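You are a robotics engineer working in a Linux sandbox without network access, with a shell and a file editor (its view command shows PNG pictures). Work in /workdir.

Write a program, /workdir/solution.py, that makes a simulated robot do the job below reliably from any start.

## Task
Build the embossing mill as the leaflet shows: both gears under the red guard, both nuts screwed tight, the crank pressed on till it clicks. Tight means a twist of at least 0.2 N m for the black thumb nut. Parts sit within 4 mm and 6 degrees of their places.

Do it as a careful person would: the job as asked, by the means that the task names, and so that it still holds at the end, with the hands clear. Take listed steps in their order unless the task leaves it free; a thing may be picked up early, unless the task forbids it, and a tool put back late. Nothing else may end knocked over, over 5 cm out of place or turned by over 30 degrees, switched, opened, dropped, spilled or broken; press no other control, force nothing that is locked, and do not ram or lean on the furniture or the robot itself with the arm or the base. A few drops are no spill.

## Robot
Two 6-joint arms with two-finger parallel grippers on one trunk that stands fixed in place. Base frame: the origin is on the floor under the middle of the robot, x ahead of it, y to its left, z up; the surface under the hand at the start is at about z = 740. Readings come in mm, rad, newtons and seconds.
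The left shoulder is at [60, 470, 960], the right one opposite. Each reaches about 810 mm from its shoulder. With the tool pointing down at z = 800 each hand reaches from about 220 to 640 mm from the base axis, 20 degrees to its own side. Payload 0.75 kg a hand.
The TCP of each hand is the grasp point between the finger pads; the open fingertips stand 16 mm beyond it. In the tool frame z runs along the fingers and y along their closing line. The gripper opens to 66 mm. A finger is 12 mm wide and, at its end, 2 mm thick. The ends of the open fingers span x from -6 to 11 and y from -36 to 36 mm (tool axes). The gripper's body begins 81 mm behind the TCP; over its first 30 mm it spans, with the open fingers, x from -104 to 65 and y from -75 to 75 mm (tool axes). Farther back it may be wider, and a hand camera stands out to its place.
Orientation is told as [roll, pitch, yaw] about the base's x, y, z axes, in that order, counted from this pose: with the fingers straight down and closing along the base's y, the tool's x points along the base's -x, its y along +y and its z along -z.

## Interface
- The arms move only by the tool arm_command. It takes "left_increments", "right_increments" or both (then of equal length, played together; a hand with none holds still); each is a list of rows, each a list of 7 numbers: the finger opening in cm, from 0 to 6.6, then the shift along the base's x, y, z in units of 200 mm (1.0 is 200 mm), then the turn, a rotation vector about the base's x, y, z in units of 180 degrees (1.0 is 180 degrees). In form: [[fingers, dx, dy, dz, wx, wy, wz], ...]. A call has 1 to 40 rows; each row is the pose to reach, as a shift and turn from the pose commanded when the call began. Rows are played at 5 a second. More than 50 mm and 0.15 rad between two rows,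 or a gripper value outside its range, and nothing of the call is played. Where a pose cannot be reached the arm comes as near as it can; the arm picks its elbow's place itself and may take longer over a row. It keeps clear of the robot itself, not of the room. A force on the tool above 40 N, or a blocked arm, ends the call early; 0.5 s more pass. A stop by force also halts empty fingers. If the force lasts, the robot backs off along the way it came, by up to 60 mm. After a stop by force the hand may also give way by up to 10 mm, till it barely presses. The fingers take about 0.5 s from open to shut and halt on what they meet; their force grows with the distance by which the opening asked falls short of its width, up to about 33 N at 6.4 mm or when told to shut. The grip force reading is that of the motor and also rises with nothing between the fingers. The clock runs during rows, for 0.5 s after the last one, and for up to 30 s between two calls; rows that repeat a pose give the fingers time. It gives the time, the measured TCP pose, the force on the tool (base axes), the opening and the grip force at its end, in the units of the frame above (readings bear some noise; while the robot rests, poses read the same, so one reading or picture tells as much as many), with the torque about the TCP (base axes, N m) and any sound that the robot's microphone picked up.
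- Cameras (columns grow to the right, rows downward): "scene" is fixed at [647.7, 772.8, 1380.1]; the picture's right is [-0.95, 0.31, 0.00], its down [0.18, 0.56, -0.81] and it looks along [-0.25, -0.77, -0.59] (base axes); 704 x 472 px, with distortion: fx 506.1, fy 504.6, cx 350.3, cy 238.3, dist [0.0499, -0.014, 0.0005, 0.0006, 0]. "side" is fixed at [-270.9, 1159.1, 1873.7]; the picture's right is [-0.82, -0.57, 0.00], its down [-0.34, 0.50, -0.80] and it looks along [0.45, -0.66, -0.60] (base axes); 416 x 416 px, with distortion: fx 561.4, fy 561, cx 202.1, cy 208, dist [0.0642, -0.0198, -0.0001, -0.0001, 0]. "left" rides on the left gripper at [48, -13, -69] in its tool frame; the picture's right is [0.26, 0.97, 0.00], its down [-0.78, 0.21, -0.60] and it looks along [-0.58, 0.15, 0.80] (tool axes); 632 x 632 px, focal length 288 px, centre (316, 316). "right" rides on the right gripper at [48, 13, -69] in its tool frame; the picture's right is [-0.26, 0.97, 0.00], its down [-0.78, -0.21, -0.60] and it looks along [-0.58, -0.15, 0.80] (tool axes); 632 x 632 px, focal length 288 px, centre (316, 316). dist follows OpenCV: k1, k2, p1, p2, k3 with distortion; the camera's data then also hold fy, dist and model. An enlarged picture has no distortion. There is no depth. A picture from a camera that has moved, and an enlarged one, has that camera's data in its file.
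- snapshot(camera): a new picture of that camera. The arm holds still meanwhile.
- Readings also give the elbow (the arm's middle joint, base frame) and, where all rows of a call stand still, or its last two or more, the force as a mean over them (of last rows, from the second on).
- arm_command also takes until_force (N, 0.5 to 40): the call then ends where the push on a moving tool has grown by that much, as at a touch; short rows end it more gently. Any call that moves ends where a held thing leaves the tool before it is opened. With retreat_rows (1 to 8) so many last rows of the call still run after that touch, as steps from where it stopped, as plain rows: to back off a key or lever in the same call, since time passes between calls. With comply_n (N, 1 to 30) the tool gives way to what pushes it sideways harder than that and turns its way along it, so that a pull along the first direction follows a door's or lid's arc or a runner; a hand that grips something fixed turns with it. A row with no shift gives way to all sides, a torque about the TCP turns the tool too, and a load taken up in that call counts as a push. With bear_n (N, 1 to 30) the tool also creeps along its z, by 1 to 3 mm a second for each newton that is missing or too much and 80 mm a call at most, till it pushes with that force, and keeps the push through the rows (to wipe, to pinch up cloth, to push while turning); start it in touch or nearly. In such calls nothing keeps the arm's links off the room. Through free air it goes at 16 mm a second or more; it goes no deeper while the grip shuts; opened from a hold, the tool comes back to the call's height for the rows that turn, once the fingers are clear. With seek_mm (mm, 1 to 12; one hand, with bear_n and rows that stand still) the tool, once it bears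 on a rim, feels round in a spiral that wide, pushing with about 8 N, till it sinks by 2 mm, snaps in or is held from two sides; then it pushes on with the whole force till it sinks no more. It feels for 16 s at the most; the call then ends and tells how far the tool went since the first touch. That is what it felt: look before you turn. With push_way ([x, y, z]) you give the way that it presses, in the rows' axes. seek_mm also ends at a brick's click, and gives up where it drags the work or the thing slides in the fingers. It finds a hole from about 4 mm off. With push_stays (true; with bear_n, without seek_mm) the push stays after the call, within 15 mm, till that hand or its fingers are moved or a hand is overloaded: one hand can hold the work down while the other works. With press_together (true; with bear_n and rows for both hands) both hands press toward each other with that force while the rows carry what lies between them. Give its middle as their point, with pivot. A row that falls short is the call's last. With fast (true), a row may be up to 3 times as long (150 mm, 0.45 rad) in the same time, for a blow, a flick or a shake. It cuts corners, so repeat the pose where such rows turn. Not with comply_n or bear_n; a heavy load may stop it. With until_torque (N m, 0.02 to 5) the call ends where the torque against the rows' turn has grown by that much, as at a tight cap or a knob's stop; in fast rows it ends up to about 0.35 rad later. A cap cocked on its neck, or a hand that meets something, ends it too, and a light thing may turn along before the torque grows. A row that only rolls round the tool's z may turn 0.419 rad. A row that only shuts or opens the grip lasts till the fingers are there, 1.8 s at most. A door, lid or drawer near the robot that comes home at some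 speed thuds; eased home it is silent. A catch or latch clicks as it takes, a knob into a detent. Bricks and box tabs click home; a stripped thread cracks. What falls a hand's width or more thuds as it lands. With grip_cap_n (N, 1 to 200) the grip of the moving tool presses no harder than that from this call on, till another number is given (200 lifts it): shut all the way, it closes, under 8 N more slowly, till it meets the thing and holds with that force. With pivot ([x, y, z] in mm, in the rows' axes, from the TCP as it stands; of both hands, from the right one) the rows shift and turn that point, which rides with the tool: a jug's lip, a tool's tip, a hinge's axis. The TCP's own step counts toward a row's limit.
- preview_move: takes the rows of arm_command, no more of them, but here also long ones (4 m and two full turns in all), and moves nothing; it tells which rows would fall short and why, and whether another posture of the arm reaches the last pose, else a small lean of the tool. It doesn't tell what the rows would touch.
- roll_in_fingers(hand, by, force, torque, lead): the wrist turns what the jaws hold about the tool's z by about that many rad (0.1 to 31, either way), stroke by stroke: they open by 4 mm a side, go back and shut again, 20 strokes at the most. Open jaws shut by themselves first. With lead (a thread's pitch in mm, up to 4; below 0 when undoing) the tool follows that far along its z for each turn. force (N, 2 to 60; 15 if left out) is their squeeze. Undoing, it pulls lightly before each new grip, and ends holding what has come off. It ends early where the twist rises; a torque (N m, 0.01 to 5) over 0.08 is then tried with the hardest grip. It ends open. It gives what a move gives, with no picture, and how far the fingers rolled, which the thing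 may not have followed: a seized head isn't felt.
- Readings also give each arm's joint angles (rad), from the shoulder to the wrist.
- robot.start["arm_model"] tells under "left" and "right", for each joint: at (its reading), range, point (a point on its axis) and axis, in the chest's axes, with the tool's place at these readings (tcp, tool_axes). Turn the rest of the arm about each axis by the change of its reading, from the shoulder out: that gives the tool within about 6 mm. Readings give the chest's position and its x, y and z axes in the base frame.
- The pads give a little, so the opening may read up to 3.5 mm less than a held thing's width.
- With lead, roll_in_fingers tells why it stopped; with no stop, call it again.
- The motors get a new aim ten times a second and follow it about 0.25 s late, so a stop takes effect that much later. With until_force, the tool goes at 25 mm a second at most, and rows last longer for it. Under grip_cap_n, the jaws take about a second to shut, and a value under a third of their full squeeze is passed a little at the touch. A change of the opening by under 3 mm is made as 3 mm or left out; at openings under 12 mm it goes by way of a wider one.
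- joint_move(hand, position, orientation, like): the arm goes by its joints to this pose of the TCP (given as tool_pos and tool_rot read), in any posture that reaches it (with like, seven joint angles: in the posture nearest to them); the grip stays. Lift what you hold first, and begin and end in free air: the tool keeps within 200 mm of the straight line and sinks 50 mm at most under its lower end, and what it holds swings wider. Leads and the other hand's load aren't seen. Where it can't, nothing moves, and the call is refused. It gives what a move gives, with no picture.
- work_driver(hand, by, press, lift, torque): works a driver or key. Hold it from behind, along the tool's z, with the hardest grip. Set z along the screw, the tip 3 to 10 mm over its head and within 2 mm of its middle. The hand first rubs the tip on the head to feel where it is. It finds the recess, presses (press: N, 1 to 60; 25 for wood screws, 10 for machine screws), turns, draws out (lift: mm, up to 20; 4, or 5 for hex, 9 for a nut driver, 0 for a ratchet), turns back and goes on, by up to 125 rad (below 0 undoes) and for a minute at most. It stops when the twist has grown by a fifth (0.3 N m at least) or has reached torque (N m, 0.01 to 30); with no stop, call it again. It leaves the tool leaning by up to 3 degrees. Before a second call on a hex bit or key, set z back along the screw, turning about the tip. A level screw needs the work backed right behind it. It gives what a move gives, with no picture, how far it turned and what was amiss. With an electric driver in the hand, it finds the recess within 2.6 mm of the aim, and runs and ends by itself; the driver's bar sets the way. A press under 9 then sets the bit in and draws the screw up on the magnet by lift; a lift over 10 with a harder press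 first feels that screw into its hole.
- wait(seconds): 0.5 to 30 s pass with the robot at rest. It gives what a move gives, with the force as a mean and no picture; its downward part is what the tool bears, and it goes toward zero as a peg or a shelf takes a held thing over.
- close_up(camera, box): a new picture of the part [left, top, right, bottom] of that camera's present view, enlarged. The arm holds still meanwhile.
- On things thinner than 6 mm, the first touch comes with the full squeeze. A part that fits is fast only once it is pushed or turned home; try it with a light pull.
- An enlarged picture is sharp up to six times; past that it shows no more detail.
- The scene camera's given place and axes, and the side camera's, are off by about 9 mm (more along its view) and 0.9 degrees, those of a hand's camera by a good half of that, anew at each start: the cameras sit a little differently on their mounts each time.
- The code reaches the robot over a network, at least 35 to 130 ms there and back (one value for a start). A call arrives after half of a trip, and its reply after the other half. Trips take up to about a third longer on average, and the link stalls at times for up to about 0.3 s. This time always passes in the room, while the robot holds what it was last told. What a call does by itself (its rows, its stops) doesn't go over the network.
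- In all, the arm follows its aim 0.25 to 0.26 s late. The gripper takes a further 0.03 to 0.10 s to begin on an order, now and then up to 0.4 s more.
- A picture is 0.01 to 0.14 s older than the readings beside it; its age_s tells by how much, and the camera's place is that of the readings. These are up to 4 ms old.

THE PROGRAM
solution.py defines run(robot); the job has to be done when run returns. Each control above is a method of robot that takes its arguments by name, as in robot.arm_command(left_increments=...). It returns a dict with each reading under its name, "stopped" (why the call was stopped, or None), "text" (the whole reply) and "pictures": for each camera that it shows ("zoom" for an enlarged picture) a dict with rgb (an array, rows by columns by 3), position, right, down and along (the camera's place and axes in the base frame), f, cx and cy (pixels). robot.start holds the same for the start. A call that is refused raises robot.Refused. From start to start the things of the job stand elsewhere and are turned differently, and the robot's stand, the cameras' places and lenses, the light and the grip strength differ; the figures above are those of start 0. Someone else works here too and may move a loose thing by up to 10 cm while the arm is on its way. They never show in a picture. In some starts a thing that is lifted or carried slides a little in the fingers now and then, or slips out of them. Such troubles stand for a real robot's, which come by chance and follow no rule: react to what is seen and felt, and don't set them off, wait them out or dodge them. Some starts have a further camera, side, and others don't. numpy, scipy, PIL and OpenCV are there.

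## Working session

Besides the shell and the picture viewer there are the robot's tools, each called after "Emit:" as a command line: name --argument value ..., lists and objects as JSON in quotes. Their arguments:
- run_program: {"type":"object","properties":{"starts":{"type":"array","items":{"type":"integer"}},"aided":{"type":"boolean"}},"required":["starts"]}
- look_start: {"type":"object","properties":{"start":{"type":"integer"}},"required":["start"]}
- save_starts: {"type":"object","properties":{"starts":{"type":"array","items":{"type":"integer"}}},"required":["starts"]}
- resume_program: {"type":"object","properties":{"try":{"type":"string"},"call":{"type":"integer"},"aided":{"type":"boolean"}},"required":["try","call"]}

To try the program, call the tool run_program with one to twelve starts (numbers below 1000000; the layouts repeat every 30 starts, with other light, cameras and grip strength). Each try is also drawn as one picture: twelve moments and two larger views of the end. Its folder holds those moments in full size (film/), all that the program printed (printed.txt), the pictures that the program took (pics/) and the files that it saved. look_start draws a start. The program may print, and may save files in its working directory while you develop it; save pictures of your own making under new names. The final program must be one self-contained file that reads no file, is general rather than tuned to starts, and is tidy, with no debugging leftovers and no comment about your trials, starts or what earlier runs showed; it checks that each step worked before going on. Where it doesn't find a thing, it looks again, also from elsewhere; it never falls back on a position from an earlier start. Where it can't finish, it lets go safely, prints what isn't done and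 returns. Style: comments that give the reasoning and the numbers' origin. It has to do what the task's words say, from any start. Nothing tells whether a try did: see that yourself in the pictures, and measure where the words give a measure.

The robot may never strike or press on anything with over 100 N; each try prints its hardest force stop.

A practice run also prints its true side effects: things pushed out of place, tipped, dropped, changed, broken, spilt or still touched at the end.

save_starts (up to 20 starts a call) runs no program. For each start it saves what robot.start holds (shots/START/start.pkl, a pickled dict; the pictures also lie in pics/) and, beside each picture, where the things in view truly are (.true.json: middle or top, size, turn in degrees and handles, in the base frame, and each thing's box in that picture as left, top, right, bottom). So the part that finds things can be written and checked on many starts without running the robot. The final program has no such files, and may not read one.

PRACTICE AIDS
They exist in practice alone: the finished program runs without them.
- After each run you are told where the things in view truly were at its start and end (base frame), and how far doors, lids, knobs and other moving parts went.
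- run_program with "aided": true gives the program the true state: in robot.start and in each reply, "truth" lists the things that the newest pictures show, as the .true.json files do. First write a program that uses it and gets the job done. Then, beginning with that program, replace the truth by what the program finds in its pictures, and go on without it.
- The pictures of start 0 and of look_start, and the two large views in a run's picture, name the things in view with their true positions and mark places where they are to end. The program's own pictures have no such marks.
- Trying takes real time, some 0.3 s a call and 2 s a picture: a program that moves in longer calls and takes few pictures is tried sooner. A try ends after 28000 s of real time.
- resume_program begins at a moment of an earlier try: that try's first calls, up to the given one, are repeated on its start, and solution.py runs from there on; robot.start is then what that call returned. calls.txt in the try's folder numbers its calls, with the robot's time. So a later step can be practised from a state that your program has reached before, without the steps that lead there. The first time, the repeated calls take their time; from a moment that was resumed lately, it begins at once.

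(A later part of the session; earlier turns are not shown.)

```bash
cd /workdir && cat src/l_hands.py src/m_fitting.py
```

```text
# ----------------------------------------------------------------------------------------
# Getting about, looking, picking up and putting down.
# ----------------------------------------------------------------------------------------

EMPTY_GAP = 4.0     # shut fingers read less than this; the thinnest grip is 13 mm


def backed(T, mm):
    return shifted(T, -mm * T[:3, 2])


def by_the_tips(point, R, tip_x=TIP_X):
    """The tool's pose that has the fingertips at this point."""
    return pose(point, R) @ pose((-tip_x, 0, -TIP_Z))


class Hands:
    def __init__(self, robot):
        self.robot = robot
        self.arms = [Arm(robot, 'left'), Arm(robot, 'right')]
        self.calibration = Calibration(self.arms)
        self.base = Thing(SHAPES['base'], self.calibration.base(), KINDS['base'])
        self.things = []
        self.busy = None            # the arm that is not parked
        self.chance = np.random.default_rng(1)

    def others(self, thing):
        return [other for other in self.things if other is not thing]

    def loose_parts(self):
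        return [thing for thing in self.others(self.base) if thing.kind and thing.fitted is None]

    def neighbours(self, thing, mm):
        """The loose parts that come this near to a thing, nearest first."""
        ground = Ground([thing])
        gaps = [(ground.room(other.corners()).min(), other) for other in self.loose_parts() if other is not thing]
        return [other for gap, other in sorted(gaps, key=lambda pair: pair[0]) if gap < mm]

    def parking(self, arm):
        """High over its own side, out of the other arm's way."""
        return arm.inverse(pose((330, -400 * arm.sign, 1080), DOWN))

    def park(self):
        if self.busy:
            self.busy.swing(route(self.busy, self.parking(self.busy), self.things), fast=not self.busy.held)
            self.busy = None

    def travel(self, arm, T):
        if self.busy is not arm:
            self.park()
            arm.jump(self.parking(arm))     # a stop of either hand resets both commands
        self.busy = arm
        goal = arm.solve(T)
        if np.isnan(goal).any():
            raise Setback('it is out of reach')
        stopped = arm.swing(route(arm, goal, self.things), fast=not arm.held)
        note('travel', change(arm.tool(), T)[:3], (arm.q - goal) * 1000, stopped or '')
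        if stopped or abs(arm.q - goal).max() > 0.1:
            raise Setback('the arm was stopped on its way')
        arm.retrim(goal)

    # --- looking ---

    def viewpoint(self, point, distance, arms, earlier):
        """(arm, tool pose) for looking at a point, unlike the `earlier` poses. None if there is none."""
        options = []
        for arm in arms:
            heading = np.arctan2(*(point - arm.shoulder)[1::-1])
            for tilt, side, roll, far in itertools.product((0, 0.25, 0.5, 0.75), (-0.8, 0, 0.8), (-1.5, 0, 1.5), (1, 1.3, 1.7)):
                R = rot_z(heading + side) @ rot_y(-tilt) @ rot_z(roll) @ DOWN
                # Seen nearly along the tool's axis, a thing shows clear of the fingers.
                way = R @ unit((-0.1, 0, 1))
                T = pose(point - way * distance * far - R @ arm.mount[:3, 3], R)
                cost = 3 * (far - 1) + 3 * abs(np.arccos(-way[2]) - 0.5) + 0.3 * abs(roll) + 0.5 * (arm is not self.busy)
                cost += sum(15 * max(R[:, 2] @ E[:3, 2] - 0.85, 0) + 2 * np.exp((R * E[:3, :3]).sum() - 3) for E in earlier)
                options.append((cost + 0.3 * self.chance.random() + 0.5 * strain(arm, T[None])[0], arm, T))
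        for cost, arm, T in sorted(options, key=lambda option: option[0]):
            eye = apply(T, arm.mount[:3, 3])
            sight = np.linspace(eye, point + 60 * unit(eye - point), 30)
            if (cost < np.inf and hand_clearance(T, FULL_GAP, self.things) > 15
                    and clearance(sight, np.zeros(30), self.things) > 6):
                return arm, T
        return None

    def tour(self, point, distance, count, arms=None):
        """Takes a camera to different viewpoints of a point, and yields the arm at each."""
        earlier = []
        for _ in range(count):
            choice = self.viewpoint(point, distance, arms or self.arms, earlier)
            if choice:
                arm, T = choice
                earlier.append(T)
                arm.opening = FULL_GAP
                self.travel(arm, T)
                yield arm

    def in_the_way(self, view, thing):
        if view.arm.held:
            view.arm.held.T = view.arm.tool(view.q) @ view.arm.hold
        return screens(view, thing, self.things)

    def place_mill(self):
        self.base.T = self.calibration.base()
        for thing in self.things:
            if thing.fitted is not None:
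                thing.T = self.base.T @ thing.fitted

    def see_base(self, arm, least=0.42):
        view = close_view(arm, self.base.corners(), 20)
        fit = self.calibration.fit_base(view, self.in_the_way(view, self.base))
        note('base', round(fit.score, 2), fit.count, show=(view, self.base.shape, fit.T))
        if fit.score < least or fit.count < 40:
            return False
        self.calibration.learn(view, fit)
        self.place_mill()
        return True

    def check_base(self, arm):
        if not self.see_base(arm):
            self.base.lost = True
            raise Setback('the base is not where it was')

    def see(self, arm, thing, slide, least=None):
        """Looks at a thing that should be about where it was. Gives how far off it is, or None."""
        view = close_view(arm, thing.corners(), slide + 8)
        cov = thing.cov + spread(0.4 * slide, 0.5 * slide)
        fit = refine(thing.shape, thing.T, cov, view.camera(), view, self.in_the_way(view, thing), slide)
        note('see', thing.kind.name, round(fit.score, 2), fit.count, change(thing.T, fit.T)[:3], change(thing.T, fit.T)[3:] / DEG, fit.T[:3, 3],
             show=(view, thing.shape, inv(view.camera()) @ fit.T))
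        if fit.score < (least or thing.kind.least) or fit.count * thing.shape.step < 2.5 * thing.shape.radius:
            return None
        moved = thing.kind.apart(thing.T, fit.T)
        thing.T, thing.cov = fit.T, fit.cov
        return moved

    def see_held(self, arm, view=None):
        """Measures how the part sits in the fingers. It is sought ever farther from where it sat
        till it shows about as well as it did before. False if it isn't seen."""
        thing = arm.held
        if arm.gap < EMPTY_GAP:
            raise Setback('it slipped out of the fingers')
        searches = ((0, 1), (3, 1), (10, 3)) if view else ((3, 1), (10, 3))
        view = view or close_view(arm, apply(arm.tool() @ arm.hold, thing.shape.corners), 12)
        # Between the fingers it can slide and swing, but hardly go sideways.
        pinch = carry(arm.hold[:3, 3] - (TIP_X, 0, TIP_Z - 2))
        best = None
        for slide, doubt in searches:
            cov = pinch @ spread((2 * doubt, 0.4, 2 * doubt), (1.5, 5 * doubt, 1.5)) @ pinch.T
            fit = refine(thing.shape, arm.hold, cov, arm.mount, view, self.in_the_way(view, thing), slide)
            best = fit if not best or fit.score > best.score + 0.03 else best
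            if best.score > max(thing.kind.least + 0.05, arm.hold_score - 0.1):
                break
        note('held', round(best.score, 2), slide, change(arm.hold, best.T)[:3], change(arm.hold, best.T)[3:] / DEG, arm.gap,
             show=(view, thing.shape, inv(arm.mount) @ best.T))
        if best.score < thing.kind.least:
            return False
        arm.hold, arm.hold_score = best.T, best.score
        return True

    # --- gripping ---

    def approach(self, arm, thing, g):
        """Brings the open hand to a little before the grip."""
        others = self.others(thing)
        T = grounded(thing, others) @ thing.kind.grips[g]
        arm.opening = best_opening(T, thing.kind.widths[g], others)[1]
        for back in (75, 50, BACK_OFF):
            start = backed(T, back)
            if np.isfinite(strain(arm, start[None])[0]) and all(
                    hand_clearance(backed(T, b), arm.opening, others) > 3 for b in range(back, 30, -15)):
                break
        self.travel(arm, start)

    def check_place(self, arm, thing, slide, limit):
        moved = self.see(arm, thing, slide)
        thing.lost = moved is None
        if thing.lost or moved > limit:
            raise Setback('it is not where it was')

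    def close_on(self, arm, thing, g):
        width = thing.kind.widths[g]
        arm.settle(thing.T @ thing.kind.grips[g], 2.5)
        arm.grip(0)
        note('gap', arm.gap, width)
        if not width - 4.5 < arm.gap < width + 3.5:
            raise Setback('the fingers did not close on it')

    def pick(self, arm, thing, g):
        G, others = thing.kind.grips[g], self.others(thing)
        thing.failed.append((thing.T @ G)[:3, :3])      # till it has been let go where it should
        self.approach(arm, thing, g)
        self.check_place(arm, thing, 8, 18)
        for other in self.neighbours(thing, 35):
            self.see(arm, other, 5, other.kind.clear)
        cost, arm.opening = best_opening(grounded(thing, others) @ G, thing.kind.widths[g], others)
        if cost == np.inf or strain(arm, (thing.T @ G)[None])[0] == np.inf:
            raise Setback('there is no room for the fingers')
        arm.follow(arm.line(backed(thing.T @ G, 16)))
        self.check_place(arm, thing, 3, 6)
        self.close_on(arm, thing, g)
        # Shutting centres the part and squares it to the fingers; the rest of the miss stays.
        miss = change(inv(G), inv(arm.tool()) @ thing.T)
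        arm.held, arm.hold, arm.hold_score = thing, nudge(inv(G), miss * (1, 0, 1, 0, 1, 0)), thing.kind.clear + 0.1
        thing.origin = thing.T
        in_mill = Ground([self.base]).room(thing.centre()) == 0
        lift = max(40, in_mill * (TABLE_Z + STUD_TOP + 10 - thing.corners()[:, 2].min()))
        arm.follow(arm.line(shifted(arm.tool(), UP * lift)))
        if not self.see_held(arm):
            raise Setback('it does not show in the fingers')

    def withdraw(self, arm, mm=45.0):
        """Draws the open hand back along its fingers, or as much of that as it can."""
        for way in (backed(arm.tool(), mm), shifted(arm.tool(), UP * mm)):
            path = arm.line(way)
            if not np.isnan(path).any():
                return arm.follow(path, hold=0)
        return arm.swing([raised(arm.q, mm / 500)])

    def let_go(self, arm, spare=7.0):
        thing, arm.held = arm.held, None
        thing.T, thing.cov = arm.tool() @ arm.hold, spread(2, 4)
        arm.grip(min(arm.gap + spare, FULL_GAP))

    def put_down(self, arm, place):
        thing = arm.held
        self.travel(arm, shifted(place, UP * 35) @ inv(arm.hold))
        self.see_held(arm)
        arm.follow(arm.line(shifted(place, UP * 8) @ inv(arm.hold)), hold=0)
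        arm.follow(arm.line(shifted(place, -UP * 1.5) @ inv(arm.hold), 3.0))
        self.let_go(arm, 10)
        self.withdraw(arm)
        thing.failed = []
        self.check_place(arm, thing, 5, np.inf)

    def set_aside(self, arm, keep_free):
        """Puts down what the hand holds: on a free spot if that suits the grip, else where it was."""
        thing, others = arm.held, self.others(arm.held)
        places = lying_places(thing.kind, free_spots(self.arms, others + keep_free, thing.shape.radius))
        tools = np.reshape(places, (-1, 4, 4)) @ inv(arm.hold)
        costs = np.maximum(strain(arm, tools), strain(arm, lifted(tools, UP * 40)))
        fitting = (places[k] for k in np.argsort(costs) if costs[k] < np.inf and hand_clearance(tools[k], arm.gap + 10, others) > 0)
        self.put_down(arm, next(fitting, thing.origin))

    # --- sliding the base ---

    def pull(self, pin, step, count):
        """Makes one pull, or as much of it as a hand can follow. False if none can begin it."""
        kind, others = self.base.kind, self.others(self.base)
        near = np.flatnonzero(abs(apply_each(kind.grips, (TIP_X, 0, TIP_Z))[:, 0] - pin[0]) < 5)
        pins = apply_each(kind.grips[near], (TIP_X, 0, TIP_Z))[:, :2]
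        places = [np.tile(self.calibration.place, (len(near), 1))]
        for _ in range(count):
            places.append(dragged(places[-1], pins, step))
        tools = np.array([[self.calibration.base(p) for p in row] for row in places]) @ kind.grips[near]
        options = []
        for arm in self.arms:
            costs = strain(arm, tools)
            costs[0] += strain(arm, lifted(tools[0], -50 * tools[0, :, :3, 2]))
            costs[1:][abs(np.diff(arm.solve(tools)[..., 5], axis=0)) > 1] = np.inf
            costs = np.maximum.accumulate(costs)
            for k, n in enumerate(np.isfinite(costs).sum(0) - 1):
                if n >= min(count, 3):
                    options.append((costs[n, k] + kind.costs[near[k]] + 0.4 * (count - n), arm, k, n))
        for _, arm, k, n in sorted(options, key=lambda option: option[0]):
            if min(hand_clearance(T, 60, others) for T in tools[:n + 1:2, k]) > 4:
                break
        else:
            return False
        g = near[k]
        note('pull', arm.name, pin, step, count, n, kind.widths[g], np.arccos(-tools[0, k, 2, 2]) / DEG)
        arm.opening = min(kind.widths[g] + 16, FULL_GAP)
        start = next(T for T in (backed(tools[0, k], mm) for mm in (85, 70, 50)) if np.isfinite(strain(arm, T[None])[0]))
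        self.travel(arm, start)
        self.check_base(arm)
        arm.follow(arm.line(backed(self.base.T @ kind.grips[g], 10)), hold=0)
        self.close_on(arm, self.base, g)
        for first in range(0, n, 5):
            places = [self.calibration.place]
            for _ in range(min(5, n - first)):
                places.append(dragged(places[-1], pins[k], step))
            path = arm.solve(np.array([self.calibration.base(p) for p in places[1:]]) @ kind.grips[g])
            if np.isnan(path).any() or abs(path[:, 5] - arm.q[5]).max() > 1:
                break
            arm.resistance = np.r_[-DRAG_N * unit(step), 0]
            stopped = arm.follow(path, hold=1)
            T = arm.tool() @ inv(kind.grips[g])
            note('  pulled', change(arm.tool(), arm.tool(path[-1]))[:3], arm.force, arm.gap, places[-1] * (1, 1, 1 / DEG), stopped or '')
            self.calibration.place = np.r_[T[:2, 3], places[-1][2] + wrap(np.arctan2(T[1, 0], T[0, 0]) - places[-1][2])]
            self.calibration.loosen(4, 4)
            self.place_mill()
            if not self.see_base(arm) or stopped or arm.gap < kind.widths[g] - 4:
                break
        arm.resistance = np.zeros(3)
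        arm.follow([arm.q], hold=0)
        arm.grip(min(kind.widths[g] + 16, FULL_GAP))
        self.withdraw(arm, 80)
        self.calibration.loosen(2, 2)
        self.check_base(arm)
        return True
# ----------------------------------------------------------------------------------------
# Fitting a held part. One picture shows both the part and the mill, so their relative pose is
# known to about 0.2 mm. The arm itself lands within 1 to 2 mm; what is left of that is taken
# up by the parts' chamfers or by feeling round.
# ----------------------------------------------------------------------------------------

class Fitting:
    """Heights count from the seat, against the way in which the part goes in."""

    def __init__(self, hands, arm, seat, goal):
        self.hands, self.arm, self.seat, self.goal = hands, arm, seat, goal
        self.thing = arm.held
        self.part, self.height = shifted(goal, seat.outset), seat.rise + 25
        hands.travel(arm, hands.base.T @ self.part @ inv(arm.hold))
        hands.see_held(arm)
        hands.check_base(arm)
        self.mill = hands.base.T        # as this hand's readings have it just here
        last = self.tool(shifted(goal, seat.way * seat.early))
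        note('room', strain(arm, last[None])[0], hand_clearance(last, arm.gap, hands.others(self.thing)))
        if strain(arm, last[None])[0] == np.inf or hand_clearance(last, arm.gap, hands.others(self.thing)) < -4:
            raise Setback('it sits too badly in the fingers')

    def tool(self, part):
        return self.mill @ part @ inv(self.arm.hold)

    def move(self, parts):
        """Takes the part through these poses in the mill."""
        return self.arm.follow(self.arm.solve(np.array([self.tool(part) for part in parts])))

    def go(self, *heights):
        return self.move([shifted(self.goal, self.seat.way * h) for h in heights])

    def measure(self, tag=''):
        """Sees where the part is in the mill. Gives its height."""
        hands, arm, seat, B = self.hands, self.arm, self.seat, self.hands.base.T
        shape = self.thing.shape
        front = shape.corners[shape.corners @ seat.way < shape.low @ seat.way + 20]
        entry = apply(B @ shifted(self.goal, seat.way * seat.rise), front)
        view = close_view(arm, np.vstack([entry, apply(arm.tool() @ arm.hold, shape.corners)]), 18)
        if not hands.see_held(arm, view):
            raise Setback('it does not show in the fingers')
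        lever = carry(B[:3, 3] - entry.mean(0))
        fit = refine(hands.base.shape, B, lever @ spread(1.2, 0.25) @ lever.T, view.camera(), view,
                     hands.in_the_way(view, hands.base))
        note('local', fit.score, fit.count, apply(fit.T @ inv(B), entry.mean(0)) - entry.mean(0), show=(view, hands.base.shape, inv(view.camera()) @ fit.T))
        if fit.score < 0.42:
            hands.check_base(arm)
        self.mill = fit.T if fit.score > 0.42 else hands.base.T
        self.part = inv(self.mill) @ arm.tool() @ arm.hold
        off = change(self.goal, self.part)
        self.height = off[:3] @ seat.way
        self.aside = off[:3] - self.height * seat.way
        note('  ' + tag, self.aside, 'over entry', self.height - seat.rise, 'left', self.height, off[3:] / DEG, arm.force)
        return self.height

    def feel(self):
        """Bears lightly on the rim and feels round for the opening."""
        arm = self.arm
        rows = [[arm.opening / 10, 0, 0, 0, 0, 0, 0]] * 2
        arm.read(arm.robot.arm_command(**{arm.name + '_increments': rows}, bear_n=4, seek_mm=2,
                                       push_way=list(-self.mill[:3, :3] @ self.seat.way)))
        arm.rest()

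    def hover(self):
        """Steps anew, from just outside the rim, till the part is lined up."""
        rim = self.seat.rise
        for tries in range(8):
            first = np.clip(self.height + 1.5, rim + 5, rim + 15)
            self.go(first, *np.linspace(first, rim + 3.5, 4))
            aimed = self.arm.solve(self.tool(shifted(self.goal, self.seat.way * (rim + 3.5))))
            if self.measure('HOVER') > rim + 0.5:
                self.arm.retrim(aimed)
                if abs(self.aside).max() < self.seat.play * (1 + tries / 6):
                    return

    def enter(self, depth):
        """Gets the part `depth` past the rim at which it first can touch."""
        rim = self.seat.rise
        for tries in range(6):
            self.hover()
            self.go(*np.arange(self.height - 1.5, rim - depth - 3, -1.5), rim - depth - 2.5)
            if self.measure('DOWN') < rim - depth:
                return
            if tries % 2 and self.seat.kind.name != 'nut':      # feeling round would cock a nut on its thread
                self.feel()
                if self.measure('FELT') < rim - depth:
                    return
        raise Setback('it does not go in')

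    def tip_in(self):
        """The sockets have sharp rims and only 0.3 mm of play. So the part is leaned till one
        corner of its foot hangs 4 mm lower than the next, that corner is dipped in and drawn into
        the socket's own, and the part is stood up as it sinks. This forgives 2.5 mm each way."""
        arm, seat, hands = self.arm, self.seat, self.hands
        foot = np.r_[seat.foot, 0]

        def leaned(side, share, inward, height):
            corner = seat.T[:3, 3] + foot * (seat.outward + side)
            # Beyond 13 degrees the foot would be wider than the socket.
            turn = sum(np.cross(UP, way) * min(2 / abs(foot @ way), 13 * DEG) * part
                       for way, part in ((seat.outward, share), (side, share ** 2)))
            at = corner + UP * (seat.rise + height) - inward * (seat.outward + side)
            return pose(at, rot_exp(turn)) @ pose(-corner) @ self.goal

        def cost(side):
            T = self.tool(leaned(side, 1, 0, 0))
            return strain(arm, T[None])[0] + crowding(hand_clearance(T, arm.gap, hands.others(self.thing)))

        side = min((np.cross(UP, seat.outward) * s for s in (1, -1)), key=cost)
        note('side', side, cost(side), cost(-side))
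        for _ in range(5):
            start, end = self.part, leaned(side, 1, 2.5, 10)
            self.move([nudge(start, change(start, end) * t + np.r_[UP * 20 * t * (1 - t), 0, 0, 0]) for t in np.arange(1, 7) / 6]
                      + [leaned(side, 1, 2.5, h) for h in (7, 5)])
            self.measure('LEANED')
            note('     corner', change(leaned(side, 1, 2.5, 5), self.part)[:3])
            self.move([leaned(side, *step) for step in (
                (1, 2.5, 3), (1, 2.5, 1), (1, 2.5, -1), (1, 2.5, -2.5), (1, 0.5, -3), (1, -1.5, -3.5), (1, -3.5, -4),
                (1, -3.5, -5), (0.8, -3.5, -5.5), (0.6, -3, -6.5), (0.45, -2, -7.5), (0.3, -1, -8))])
            if self.measure('TIPPED') < seat.rise - 3:
                self.move([leaned(side, *step) for step in ((0.2, 0, -9), (0.1, 0, -11), (0, 0, -12), (0, 0, -13.5))])
                self.measure('STOOD')
                return
        raise Setback('it does not go in')

    def lower(self, height):
        """Slides it on, a little farther than `height`, since the arm is soft."""
        for _ in range(3):
            if self.height > height + 1.5:
                self.go(*np.linspace(self.height, height - 2, int((self.height - height) / 6) + 3)[1:])
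                self.measure('LOWERED')
        if self.height > height + 6:
            raise Setback('it sticks on its way in')

    def insert(self):
        name = self.seat.kind.name
        if name == 'nut':
            return self.enter(1.5)      # as far as the stud's tapered end lets it go without turning
        if self.seat.foot:
            self.tip_in()
        else:
            self.enter(2.5)
        if name in ('steel', 'brass'):
            self.lower(22)              # the drum is lined up anew before it sinks between the bearings
        return self.lower(self.seat.early)

    def back_out(self):
        self.go(*np.linspace(self.height, self.seat.rise + 25, 8)[1:])
```

```bash
cd /workdir && cat src/n_fastening.py src/o_job.py
```

```text
# ----------------------------------------------------------------------------------------
# Making fast: the nuts are screwed down, and the crank is pressed home.
# ----------------------------------------------------------------------------------------

PITCH = 1.0
STROKE = 2.6        # the wrist turns from -2.6 to 2.6 rad of its range of pi each way
NUT_OPENING = 36.0
TIGHT = 0.42        # N m: the 0.2 that is asked for, 0.1 for the wrist's friction, and a margin


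class Screwing:
    """The fingertips' middle is 2.9 mm off the tool's axis, so the arm has to circle the nut's."""

    def __init__(self, hands, arm, seat, left):
        self.hands, self.arm, self.seat, self.nut = hands, arm, seat, seat.thing
        self.left = left            # how far the nut has yet to go down
        self.place()

    def place(self):
        self.nut.fitted = shifted(self.seat.T, UP * self.left)
        self.nut.T, self.nut.cov = self.hands.base.T @ self.nut.fitted, spread((0.5, 0.5, 2), 1)

    def roll(self):
        return self.arm.q[5] * self.arm.sign

    def around(self, roll):
        """The tool's pose for gripping the nut with the wrist at this angle."""
        tips = self.nut.T[:3, 3] - 1.5 * UP
        plain = self.arm.solve(by_the_tips(tips, DOWN))[5] * self.arm.sign
        return by_the_tips(tips, DOWN @ rot_z(roll - plain))

    def look(self):
        self.place()
        if self.hands.see(self.arm, self.nut, 2) is not None:
            self.left = max(self.nut.T[2, 3] - TABLE_Z - self.seat.T[2, 3], 0)

    def regrip(self, roll, newtons):
        arm = self.arm
        arm.grip(NUT_OPENING)
        rolls = np.linspace(self.roll(), roll, int(abs(roll - self.roll()) / 0.38) + 2)[1:]
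        arm.follow(arm.solve(np.array([self.around(r) for r in rolls])), hold=1, fast=True)
        self.look()
        if abs(change(arm.tool(), self.around(roll))[:3]).max() > 2.5:
            arm.settle(self.around(roll), 2.5)
        arm.grip(0, newtons)
        if not 21 < arm.gap < 29:
            raise Setback('the nut is not on its stud')

    def stroke(self):
        """One turn of the wrist. True if the twist rose."""
        arm, start, T, axis = self.arm, self.roll(), self.arm.tool(), self.nut.T[:3, 3]
        turns = np.linspace(0, STROKE - start, int(abs(STROKE - start) / 0.38) + 2)[1:]
        path = arm.solve(np.array([pose(axis, rot_z(-turn)) @ pose(-axis) @ T for turn in turns]))
        stopped = arm.follow(path, hold=0, fast=True, until_torque=0.12)
        note('  STROKE', self.left, self.roll() - start, arm.gap, arm.twist, arm.force, apply(inv(arm.tool()), axis), (stopped or '')[:70])
        self.left = max(self.left - PITCH * (self.roll() - start) / (2 * np.pi), 0)
        if stopped:
            arm.rest()
        return bool(stopped)

    def tighten(self):
        """Small steps of the wrist alone, with the full squeeze, till the twist is there."""
        arm = self.arm
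        self.regrip(-1.0, 200)
        twists = []
        while len(twists) < 40 and not (len(twists) > 1 and np.mean(twists[-2:]) > TIGHT):
            arm.play([arm.aim + np.r_[np.zeros(5), 0.03 * arm.sign]] * 2)
            twists.append(arm.twist)
        note('  TWISTS', self.left, np.array(twists) * 100)
        arm.follow([arm.q], hold=0)
        return np.mean(twists[-2:]) > TIGHT and self.left < 1.5

    def screw(self, gripped):
        """A light squeeze while running it down lets the nut centre itself between the pads."""
        for _ in range(16):         # the thread is 8.5 mm long, and a stroke makes 0.8
            if not gripped:
                self.regrip(-STROKE, 12)
            gripped, down = False, self.left < 0.2
            if (self.stroke() and self.left < 1.5 or down) and self.tighten():
                self.arm.grip(NUT_OPENING)
                self.nut.fitted = self.seat.T
                return
        raise Setback('the nut does not come tight')


def press_crank(hands, seat):
    """One hand holds the mill by its top plate; the other pushes on the hub with its shut tips."""
    holder, pusher = sorted(hands.arms, key=lambda arm: apply(inv(hands.base.T), arm.shoulder)[0])
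    face = seat.thing.fitted[0, 3] + 23.6      # the hub's outer face, before the push

    def holding():
        return hands.base.T @ by_the_tips((-8, 0, POST_TOP + 1), rot_y(-20 * DEG) @ DOWN @ rot_z(np.pi))

    def pushing(before):
        return hands.base.T @ by_the_tips((face + before, 0, seat.T[2, 3]), rot_y(45 * DEG) @ DOWN, tip_x=7.8)

    holder.opening = 64
    hands.travel(holder, backed(holding(), 60))
    hands.check_base(holder)
    holder.settle(holding(), 2.5)
    holder.grip(0)
    note('holder', holder.gap, hand_clearance(holding(), 62, hands.things))
    if not 46 < holder.gap < 54:
        raise Setback('the fingers did not close on the top plate')
    hands.busy = None               # it stays where it is while the other arm works
    try:
        pusher.opening = FULL_GAP
        hands.travel(pusher, shifted(pushing(25), UP * 20))
        hands.check_base(pusher)
        pusher.grip(0, 8)
        pusher.settle(pushing(9), 1.5, 3)
        way = hands.base.T[:3, 0]
        holder.resistance = -12 * way
        holder.follow([holder.q], hold=1)
        # Friction in the joints takes about a quarter of each push; the arm stops itself at 40 N.
        for newtons in range(0, 45, 5):
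            pusher.resistance = newtons * way
            stopped = pusher.follow([pusher.solve(pushing(-2))])
            note('  PUSH', newtons, apply(inv(hands.base.T) @ pusher.tool(), (7.8, 0, TIP_Z)), pusher.force, pusher.clicks, stopped or '')
            if stopped or pusher.clicks + holder.clicks:
                break
        pusher.resistance = np.zeros(3)
        pusher.follow(pusher.line(pushing(20)), hold=0)
    finally:
        holder.resistance, pusher.resistance = np.zeros(3), np.zeros(3)
        holder.rest()
        holder.grip(64)
        hands.withdraw(holder, 60)
        hands.park()
        hands.busy = holder
        hands.calibration.loosen(2, 2)
    if not pusher.clicks + holder.clicks:
        raise Setback('the crank did not click')
# ----------------------------------------------------------------------------------------
# The job: look round, slide the base into reach, then follow the leaflet step by step.
# ----------------------------------------------------------------------------------------

# For the left hand, mirrored for the right: x, y, z, the lean outward and the turn. Between
# them they show each point of that side of the table twice, clear of the fingers.
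LOOKOUTS = ((300, 140, 1040, 0.5, 1.6), (480, 220, 1100, 0.5, 1.6), (480, 380, 1100, 0.0, -1.2), (300, 300, 1100, 0.0, -0.4))
# What is kept free round the mill, in its frame: room for the hands, and more at the crank's end.
WORK_SPACE = Shape([box((-110, 150), (-100, 100), (0, 8))], (), 20.0)


class Job(Hands):
    def __init__(self, robot):
        super().__init__(robot)
        self.seats = leaflet()
        self.base.lost = True
        self.workplace = None
        self.pulls = 0
        self.clues = []             # where parts were lost
        self.shaken = False         # a setback has left the busy hand wherever it was

    def keep_free(self):
        """The work space, and the straight way to it for as long as the base stands elsewhere."""
        here = self.calibration.place
        on_the_way = [here + np.r_[self.workplace[:2] - here[:2], 0] * t for t in np.linspace(0, 1, 5)]
        return ([Thing(WORK_SPACE, self.calibration.base(self.workplace))]
                + [Thing(self.base.shape, self.calibration.base(place)) for place in on_the_way])

    # --- finding things ---

    def lookouts(self, arms):
        """Takes the cameras over the whole table, and yields the arm at each stop."""
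        for arm in arms:
            for x, y, z, lean, turn in LOOKOUTS:
                x, y = np.add((x, -arm.sign * y), self.chance.uniform(-10, 10, 2))
                heading = np.arctan2(y - arm.shoulder[1], x - arm.shoulder[0])
                arm.opening = FULL_GAP
                self.travel(arm, pose((x, y, z), rot_z(heading) @ rot_y(-lean) @ rot_z(-arm.sign * turn - heading) @ DOWN))
                yield arm

    def find_base(self):
        known = self.base in self.things
        nearby = self.tour(self.base.centre(), 280, 2 * known)
        for arm in itertools.chain(nearby, self.lookouts(self.arms)):
            if known and self.see_base(arm, 0.5):
                break
            middle = TopView(whole_view(arm)).base_middle(self.loose_parts())
            if middle is not None:
                self.calibration.restart(middle)
                self.place_mill()
                if self.see_base(arm, 0.5):
                    break
        else:
            raise Setback('the base is not to be seen')
        self.base.lost = False
        self.things = self.others(self.base) + [self.base]

    def calibrate(self):
        """Three different views of the base bring each arm's error from 20 mm down to about 2."""
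        for arm in sorted(self.arms, key=lambda arm: arm is not self.busy):
            if sum(self.see_base(arm) for _ in self.tour(self.base.centre(), 270, 3, [arm])) < 2:
                self.base.lost = True
                raise Setback('the base is not where it was')
        return True

    def missing(self):
        names = [thing.kind.name for thing in self.things if thing.kind]
        wanted = [seat.kind.name for seat in self.seats]
        return {name: wanted.count(name) - names.count(name) for name in wanted}

    def search(self):
        """Looks for the parts whose place isn't known: where they were lost, all over the table,
        and then closely at whatever is still in doubt."""
        survey = Survey(self.things, self.missing())
        clues, self.clues = self.clues, []
        stops = [self.tour(np.r_[clue[:2], MAT_Z], 260, 3) for clue in clues]
        stops.append(self.lookouts(sorted(self.arms, key=lambda arm: arm is not self.busy)))
        stops.append(arm for point in itertools.islice(iter(survey.puzzle, None), 5) for arm in self.tour(np.array(point), 230, 2))
        for arm in itertools.chain(*stops):
            survey.add(whole_view(arm))
            if len(survey.tops) > 1:
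                survey.identify()
            note('SURVEY', len(survey.spots), len(survey.findings), [kind.name for kind in survey.open_kinds()], survey=survey)
            if not survey.open_kinds():
                break
        note('FOUND', *[f'\n      {f.kind.name} {f.centre()} up {f.T[2, :3] * 10} {np.array(f.scores) * 100}' for f in survey.result()])
        self.things += [Thing(found.shape, found.T, found.kind, found.cov + spread(1.5, 0.5)) for found in survey.result()]
        return survey

    def look_round(self):
        survey = self.search()
        fixtures = survey.fixtures(self.things)
        self.things += fixtures
        self.workplace = choose_workplace(fixtures, self.loose_parts())
        note('FIXTURES', *[f.corners()[:4, :2].ravel() for f in fixtures], self.workplace)
        return True

    # --- setbacks ---

    def free_hand(self):
        """After a setback: puts down what is still held, and takes the hand out of the way."""
        arm = self.busy
        if arm:
            arm.resistance = np.zeros(3)
            arm.rest()
        if arm and arm.held and arm.gap > EMPTY_GAP:
            self.set_aside(arm, self.keep_free())
        elif arm:
            if arm.held:
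                self.clues.append(apply(arm.tool(), (0, 0, TIP_Z)))
                self.things, arm.held = self.others(arm.held), None
            if arm.opening == 0:
                arm.grip(min(arm.gap + 12, FULL_GAP))
            if arm.tool()[2, 3] < TABLE_Z + 170:
                self.withdraw(arm)
        self.shaken = False

    def take_stock(self):
        if self.shaken:
            self.free_hand()
        if self.base.lost:
            self.find_base()
        for thing in [thing for thing in self.things if thing.lost]:
            self.clues.append(thing.centre())
            self.things.remove(thing)
        if self.clues:
            self.search()

    def persist(self, action, tries):
        """Repeats an action till it tells that it is done, putting things right after each setback."""
        reason = 'it takes too many moves'
        for _ in range(tries):
            try:
                self.take_stock()
                if action():
                    return
            except (Setback, self.robot.Refused) as setback:
                note('SETBACK', setback, trace=True)
                reason, self.shaken = str(setback), True
        raise Setback(reason)

    # --- sliding the base ---

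    def clear_away(self, parts):
        """Takes the first of these parts that can be moved to a free spot. False if none can."""
        for part in parts:
            step = plan(self.arms, part, None, self.base.T, self.things, self.keep_free())
            if step:
                note('CLEAR', part.kind.name, step.cost, step.arm.name, step.goal[:3, 3])
                self.pick(step.arm, part, step.grip)
                self.put_down(step.arm, step.goal)
                return True
        return False

    def slide_base(self):
        """One pull, or one part out of the way. True once the base stands well enough."""
        crowd = self.neighbours(Thing(self.base.shape, self.calibration.base(self.workplace)), ELBOW_ROOM)
        if self.clear_away(crowd + [other for part in crowd for other in self.neighbours(part, 40)]):
            return False
        left = misplacement(self.calibration.place, self.workplace)
        note('PLACE', self.calibration.place * (1, 1, 1 / DEG), left)
        if left < 35 + 3 * self.pulls:
            return True
        series = plan_pulls(self.calibration.place, self.workplace, self.arms, Ground(self.others(self.base)))
        note('SERIES', series[:1])
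        if not series or series[0][0] > 45:
            if self.clear_away([part for area in self.keep_free()[1:] for part in self.neighbours(area, 35)]):
                return False
        self.pulls += 1
        if not any(self.pull(pin, step, count) for _, pin, step, count in series[:60]):
            raise Setback('the base cannot be pulled into reach')
        return False

    # --- the leaflet's steps ---

    def choose_step(self, seat):
        """(step, part): the cheapest next move toward filling a seat, which may be to clear away
        a part that is in the fingers' way."""
        parts = [part for part in self.loose_parts() if part.kind is seat.kind]
        if not parts:
            self.search()
            raise Setback('the part was not found')
        keep_free = self.keep_free()
        steps = [(plan(self.arms, part, seat, self.base.T, self.things, keep_free), part) for part in parts]
        options = [(step.cost, step, part) for step, part in steps if step]
        if min((cost for cost, _, _ in options), default=np.inf) > 2 * REGRIP + 1:
            for part, other in [(part, other) for part in parts for other in self.neighbours(part, 50)]:
                first = plan(self.arms, other, None, self.base.T, self.things, keep_free)
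                then = first and plan(self.arms, part, seat, self.base.T, self.others(other), keep_free)
                if first:
                    options.append((first.cost + 1 + (then.cost if then else 50), first, other))
        if not options:
            for part in parts:
                part.lost = True
            raise Setback('no grip reaches the part')
        return min(options, key=lambda option: option[0])[1:]

    def sits(self, arm, seat, thing):
        """Whether a part is in its seat, by one picture; None if it doesn't show there."""
        goal, way = self.base.T @ thing.fitted, self.base.T[:3, :3] @ seat.way
        thing.T, thing.cov = goal, spread(0.5, 1)
        thing.cov[:3, :3] += np.outer(way, way) * (2 + seat.early / 2) ** 2
        swings = seat.kind.name == 'crank'      # round the roller, and a little on it
        thing.cov[3:, 3:] += np.outer(way, way) * (15 * DEG * swings) ** 2
        if self.see(arm, thing, 4) is None:
            return None
        seen = inv(self.base.T) @ thing.T
        off = seen[:3, 3] - seat.T[:3, 3]
        along = np.clip(off @ seat.way, *seat.run)
        note('SITS', off, seat.kind.angle(seat.T, seen) / DEG)
        # Three quarters of the 4 mm and 6 degrees that are allowed; the rest is for measuring.
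        if norm(off - along * seat.way) > 3 or seat.kind.angle(seat.T, seen) > (4.5 + 4 * swings) * DEG:
            return False
        thing.fitted = pose(seat.T[:3, 3] + along * seat.way, seen[:3, :3] if swings else thing.fitted[:3, :3])
        return True

    def check_seat(self, seat):
        """Looks, from elsewhere too if need be, whether a part sits. If not, it is loose again."""
        thing, seen = seat.thing, []
        for arm in itertools.chain([self.busy], self.tour(thing.centre(), 190, 3)):
            self.check_base(arm)
            verdict = self.sits(arm, seat, thing)
            if verdict:
                return self.place_mill()
            seen += [] if verdict is None else [thing.T]
            if len(seen) == 2:
                break
        seat.thing, seat.done, thing.fitted, thing.lost = None, False, None, not seen
        thing.T = seen[-1] if seen else thing.T
        raise Setback('it does not sit in its place')

    def fit(self, arm, seat, goal):
        thing = arm.held
        for each in self.arms:
            each.clicks = 0
        fitting = Fitting(self, arm, seat, goal)
        try:
            fitting.insert()
        except Setback as setback:
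            note('FIT', setback)
            if arm.gap > EMPTY_GAP:     # if it has slipped out instead, it may have fallen into place
                fitting.back_out()
                raise
        seat.thing, thing.fitted = thing, goal
        if seat.kind.name == 'nut' and arm.gap > EMPTY_GAP:
            arm.held = None
            return self.screw(arm, seat, fitting.height, True)
        if any(seat.run):
            thing.fitted = shifted(seat.T, seat.way * np.clip(fitting.height, *seat.run))
        self.let_go(arm)
        self.withdraw(arm, 30 + seat.rise)
        self.place_mill()
        self.check_seat(seat)
        seat.done = not any(seat.run)

    def screw(self, arm, seat, left, gripped):
        Screwing(self, arm, seat, left).screw(gripped)
        self.withdraw(arm)
        self.check_seat(seat)
        seat.done = True

    def fasten(self, seat):
        """For a part that is in place but not yet fast, or not yet checked."""
        if seat.kind.name == 'crank':
            press_crank(self, seat)
            seat.thing.fitted = pose(seat.T[:3, 3] - 5 * seat.way, seat.thing.fitted[:3, :3])
            self.park()
            next(self.tour(seat.thing.centre(), 190, 1), None)
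        self.check_seat(seat)
        if seat.kind.name == 'nut':
            above = by_the_tips(seat.thing.centre() + 30 * UP, DOWN)
            arm = min(self.arms, key=lambda arm: strain(arm, above[None])[0])
            arm.opening = NUT_OPENING
            self.travel(arm, above)
            self.check_base(arm)
            arm.settle(shifted(above, -30 * UP), 2.5)
            self.screw(arm, seat, seat.thing.fitted[2, 3] - seat.T[2, 3], False)
        seat.done = True

    def fill(self, seat):
        """One move toward having this step of the leaflet done. True once it is."""
        if seat.thing:
            self.fasten(seat)
        elif misplacement(self.calibration.place, self.workplace) > 100 + 3 * self.pulls:
            self.slide_base()
        else:
            step, part = self.choose_step(seat)
            note('PLAN', part.kind.name, step.cost, step.arm.name, step.final, step.goal[:3, 3])
            self.pick(step.arm, part, step.grip)
            if step.final:
                self.fit(step.arm, seat, step.goal)
            else:
                self.put_down(step.arm, step.goal)
        return seat.done

    def inspect(self):
        """A last look at the outer parts, which later steps may have knocked."""
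        unseen = [seat for seat in self.seats if seat.kind.name in ('plate', 'nut', 'guard', 'table', 'crank')]
        for arm in self.tour(self.base.centre(), 230, 3):
            self.check_base(arm)
            unseen = [seat for seat in unseen if not self.sits(arm, seat, seat.thing)]
            self.place_mill()
            if not unseen:
                break
        for seat in unseen:
            seat.done = False
        return True

    def build(self):
        for arm in self.arms:
            find_mount(arm, View(arm, self.robot.start['pictures'][arm.name]))
            arm.jump(self.parking(arm))
        self.persist(self.calibrate, 4)
        self.persist(self.look_round, 3)
        checkpoint(self, 'surveyed')
        self.persist(self.slide_base, 24)
        checkpoint(self, 'dragged')
        self.assemble()

    def assemble(self):
        for inspected in (False, True):
            for seat in self.seats:
                if not seat.done:
                    self.persist(lambda: self.fill(seat), 14)
                    checkpoint(self, seat.kind.name)
            if not inspected:
                self.persist(self.inspect, 3)

    def leave(self):
        """Lets go of what is still held, and takes the hands clear."""
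        for _ in range(3):
            try:
                if self.shaken:
                    self.free_hand()
                return self.park()
            except (Setback, self.robot.Refused):
                self.shaken = True


def run(robot):
    job = Job(robot)
    try:
        job.build()
        print('The embossing mill is built.')
    except (Setback, robot.Refused) as setback:
        undone = ', '.join(seat.kind.name for seat in job.seats if not seat.done)
        print(f'Stopped, because {setback}. Not done: {undone}.')
    finally:
        job.leave()
```

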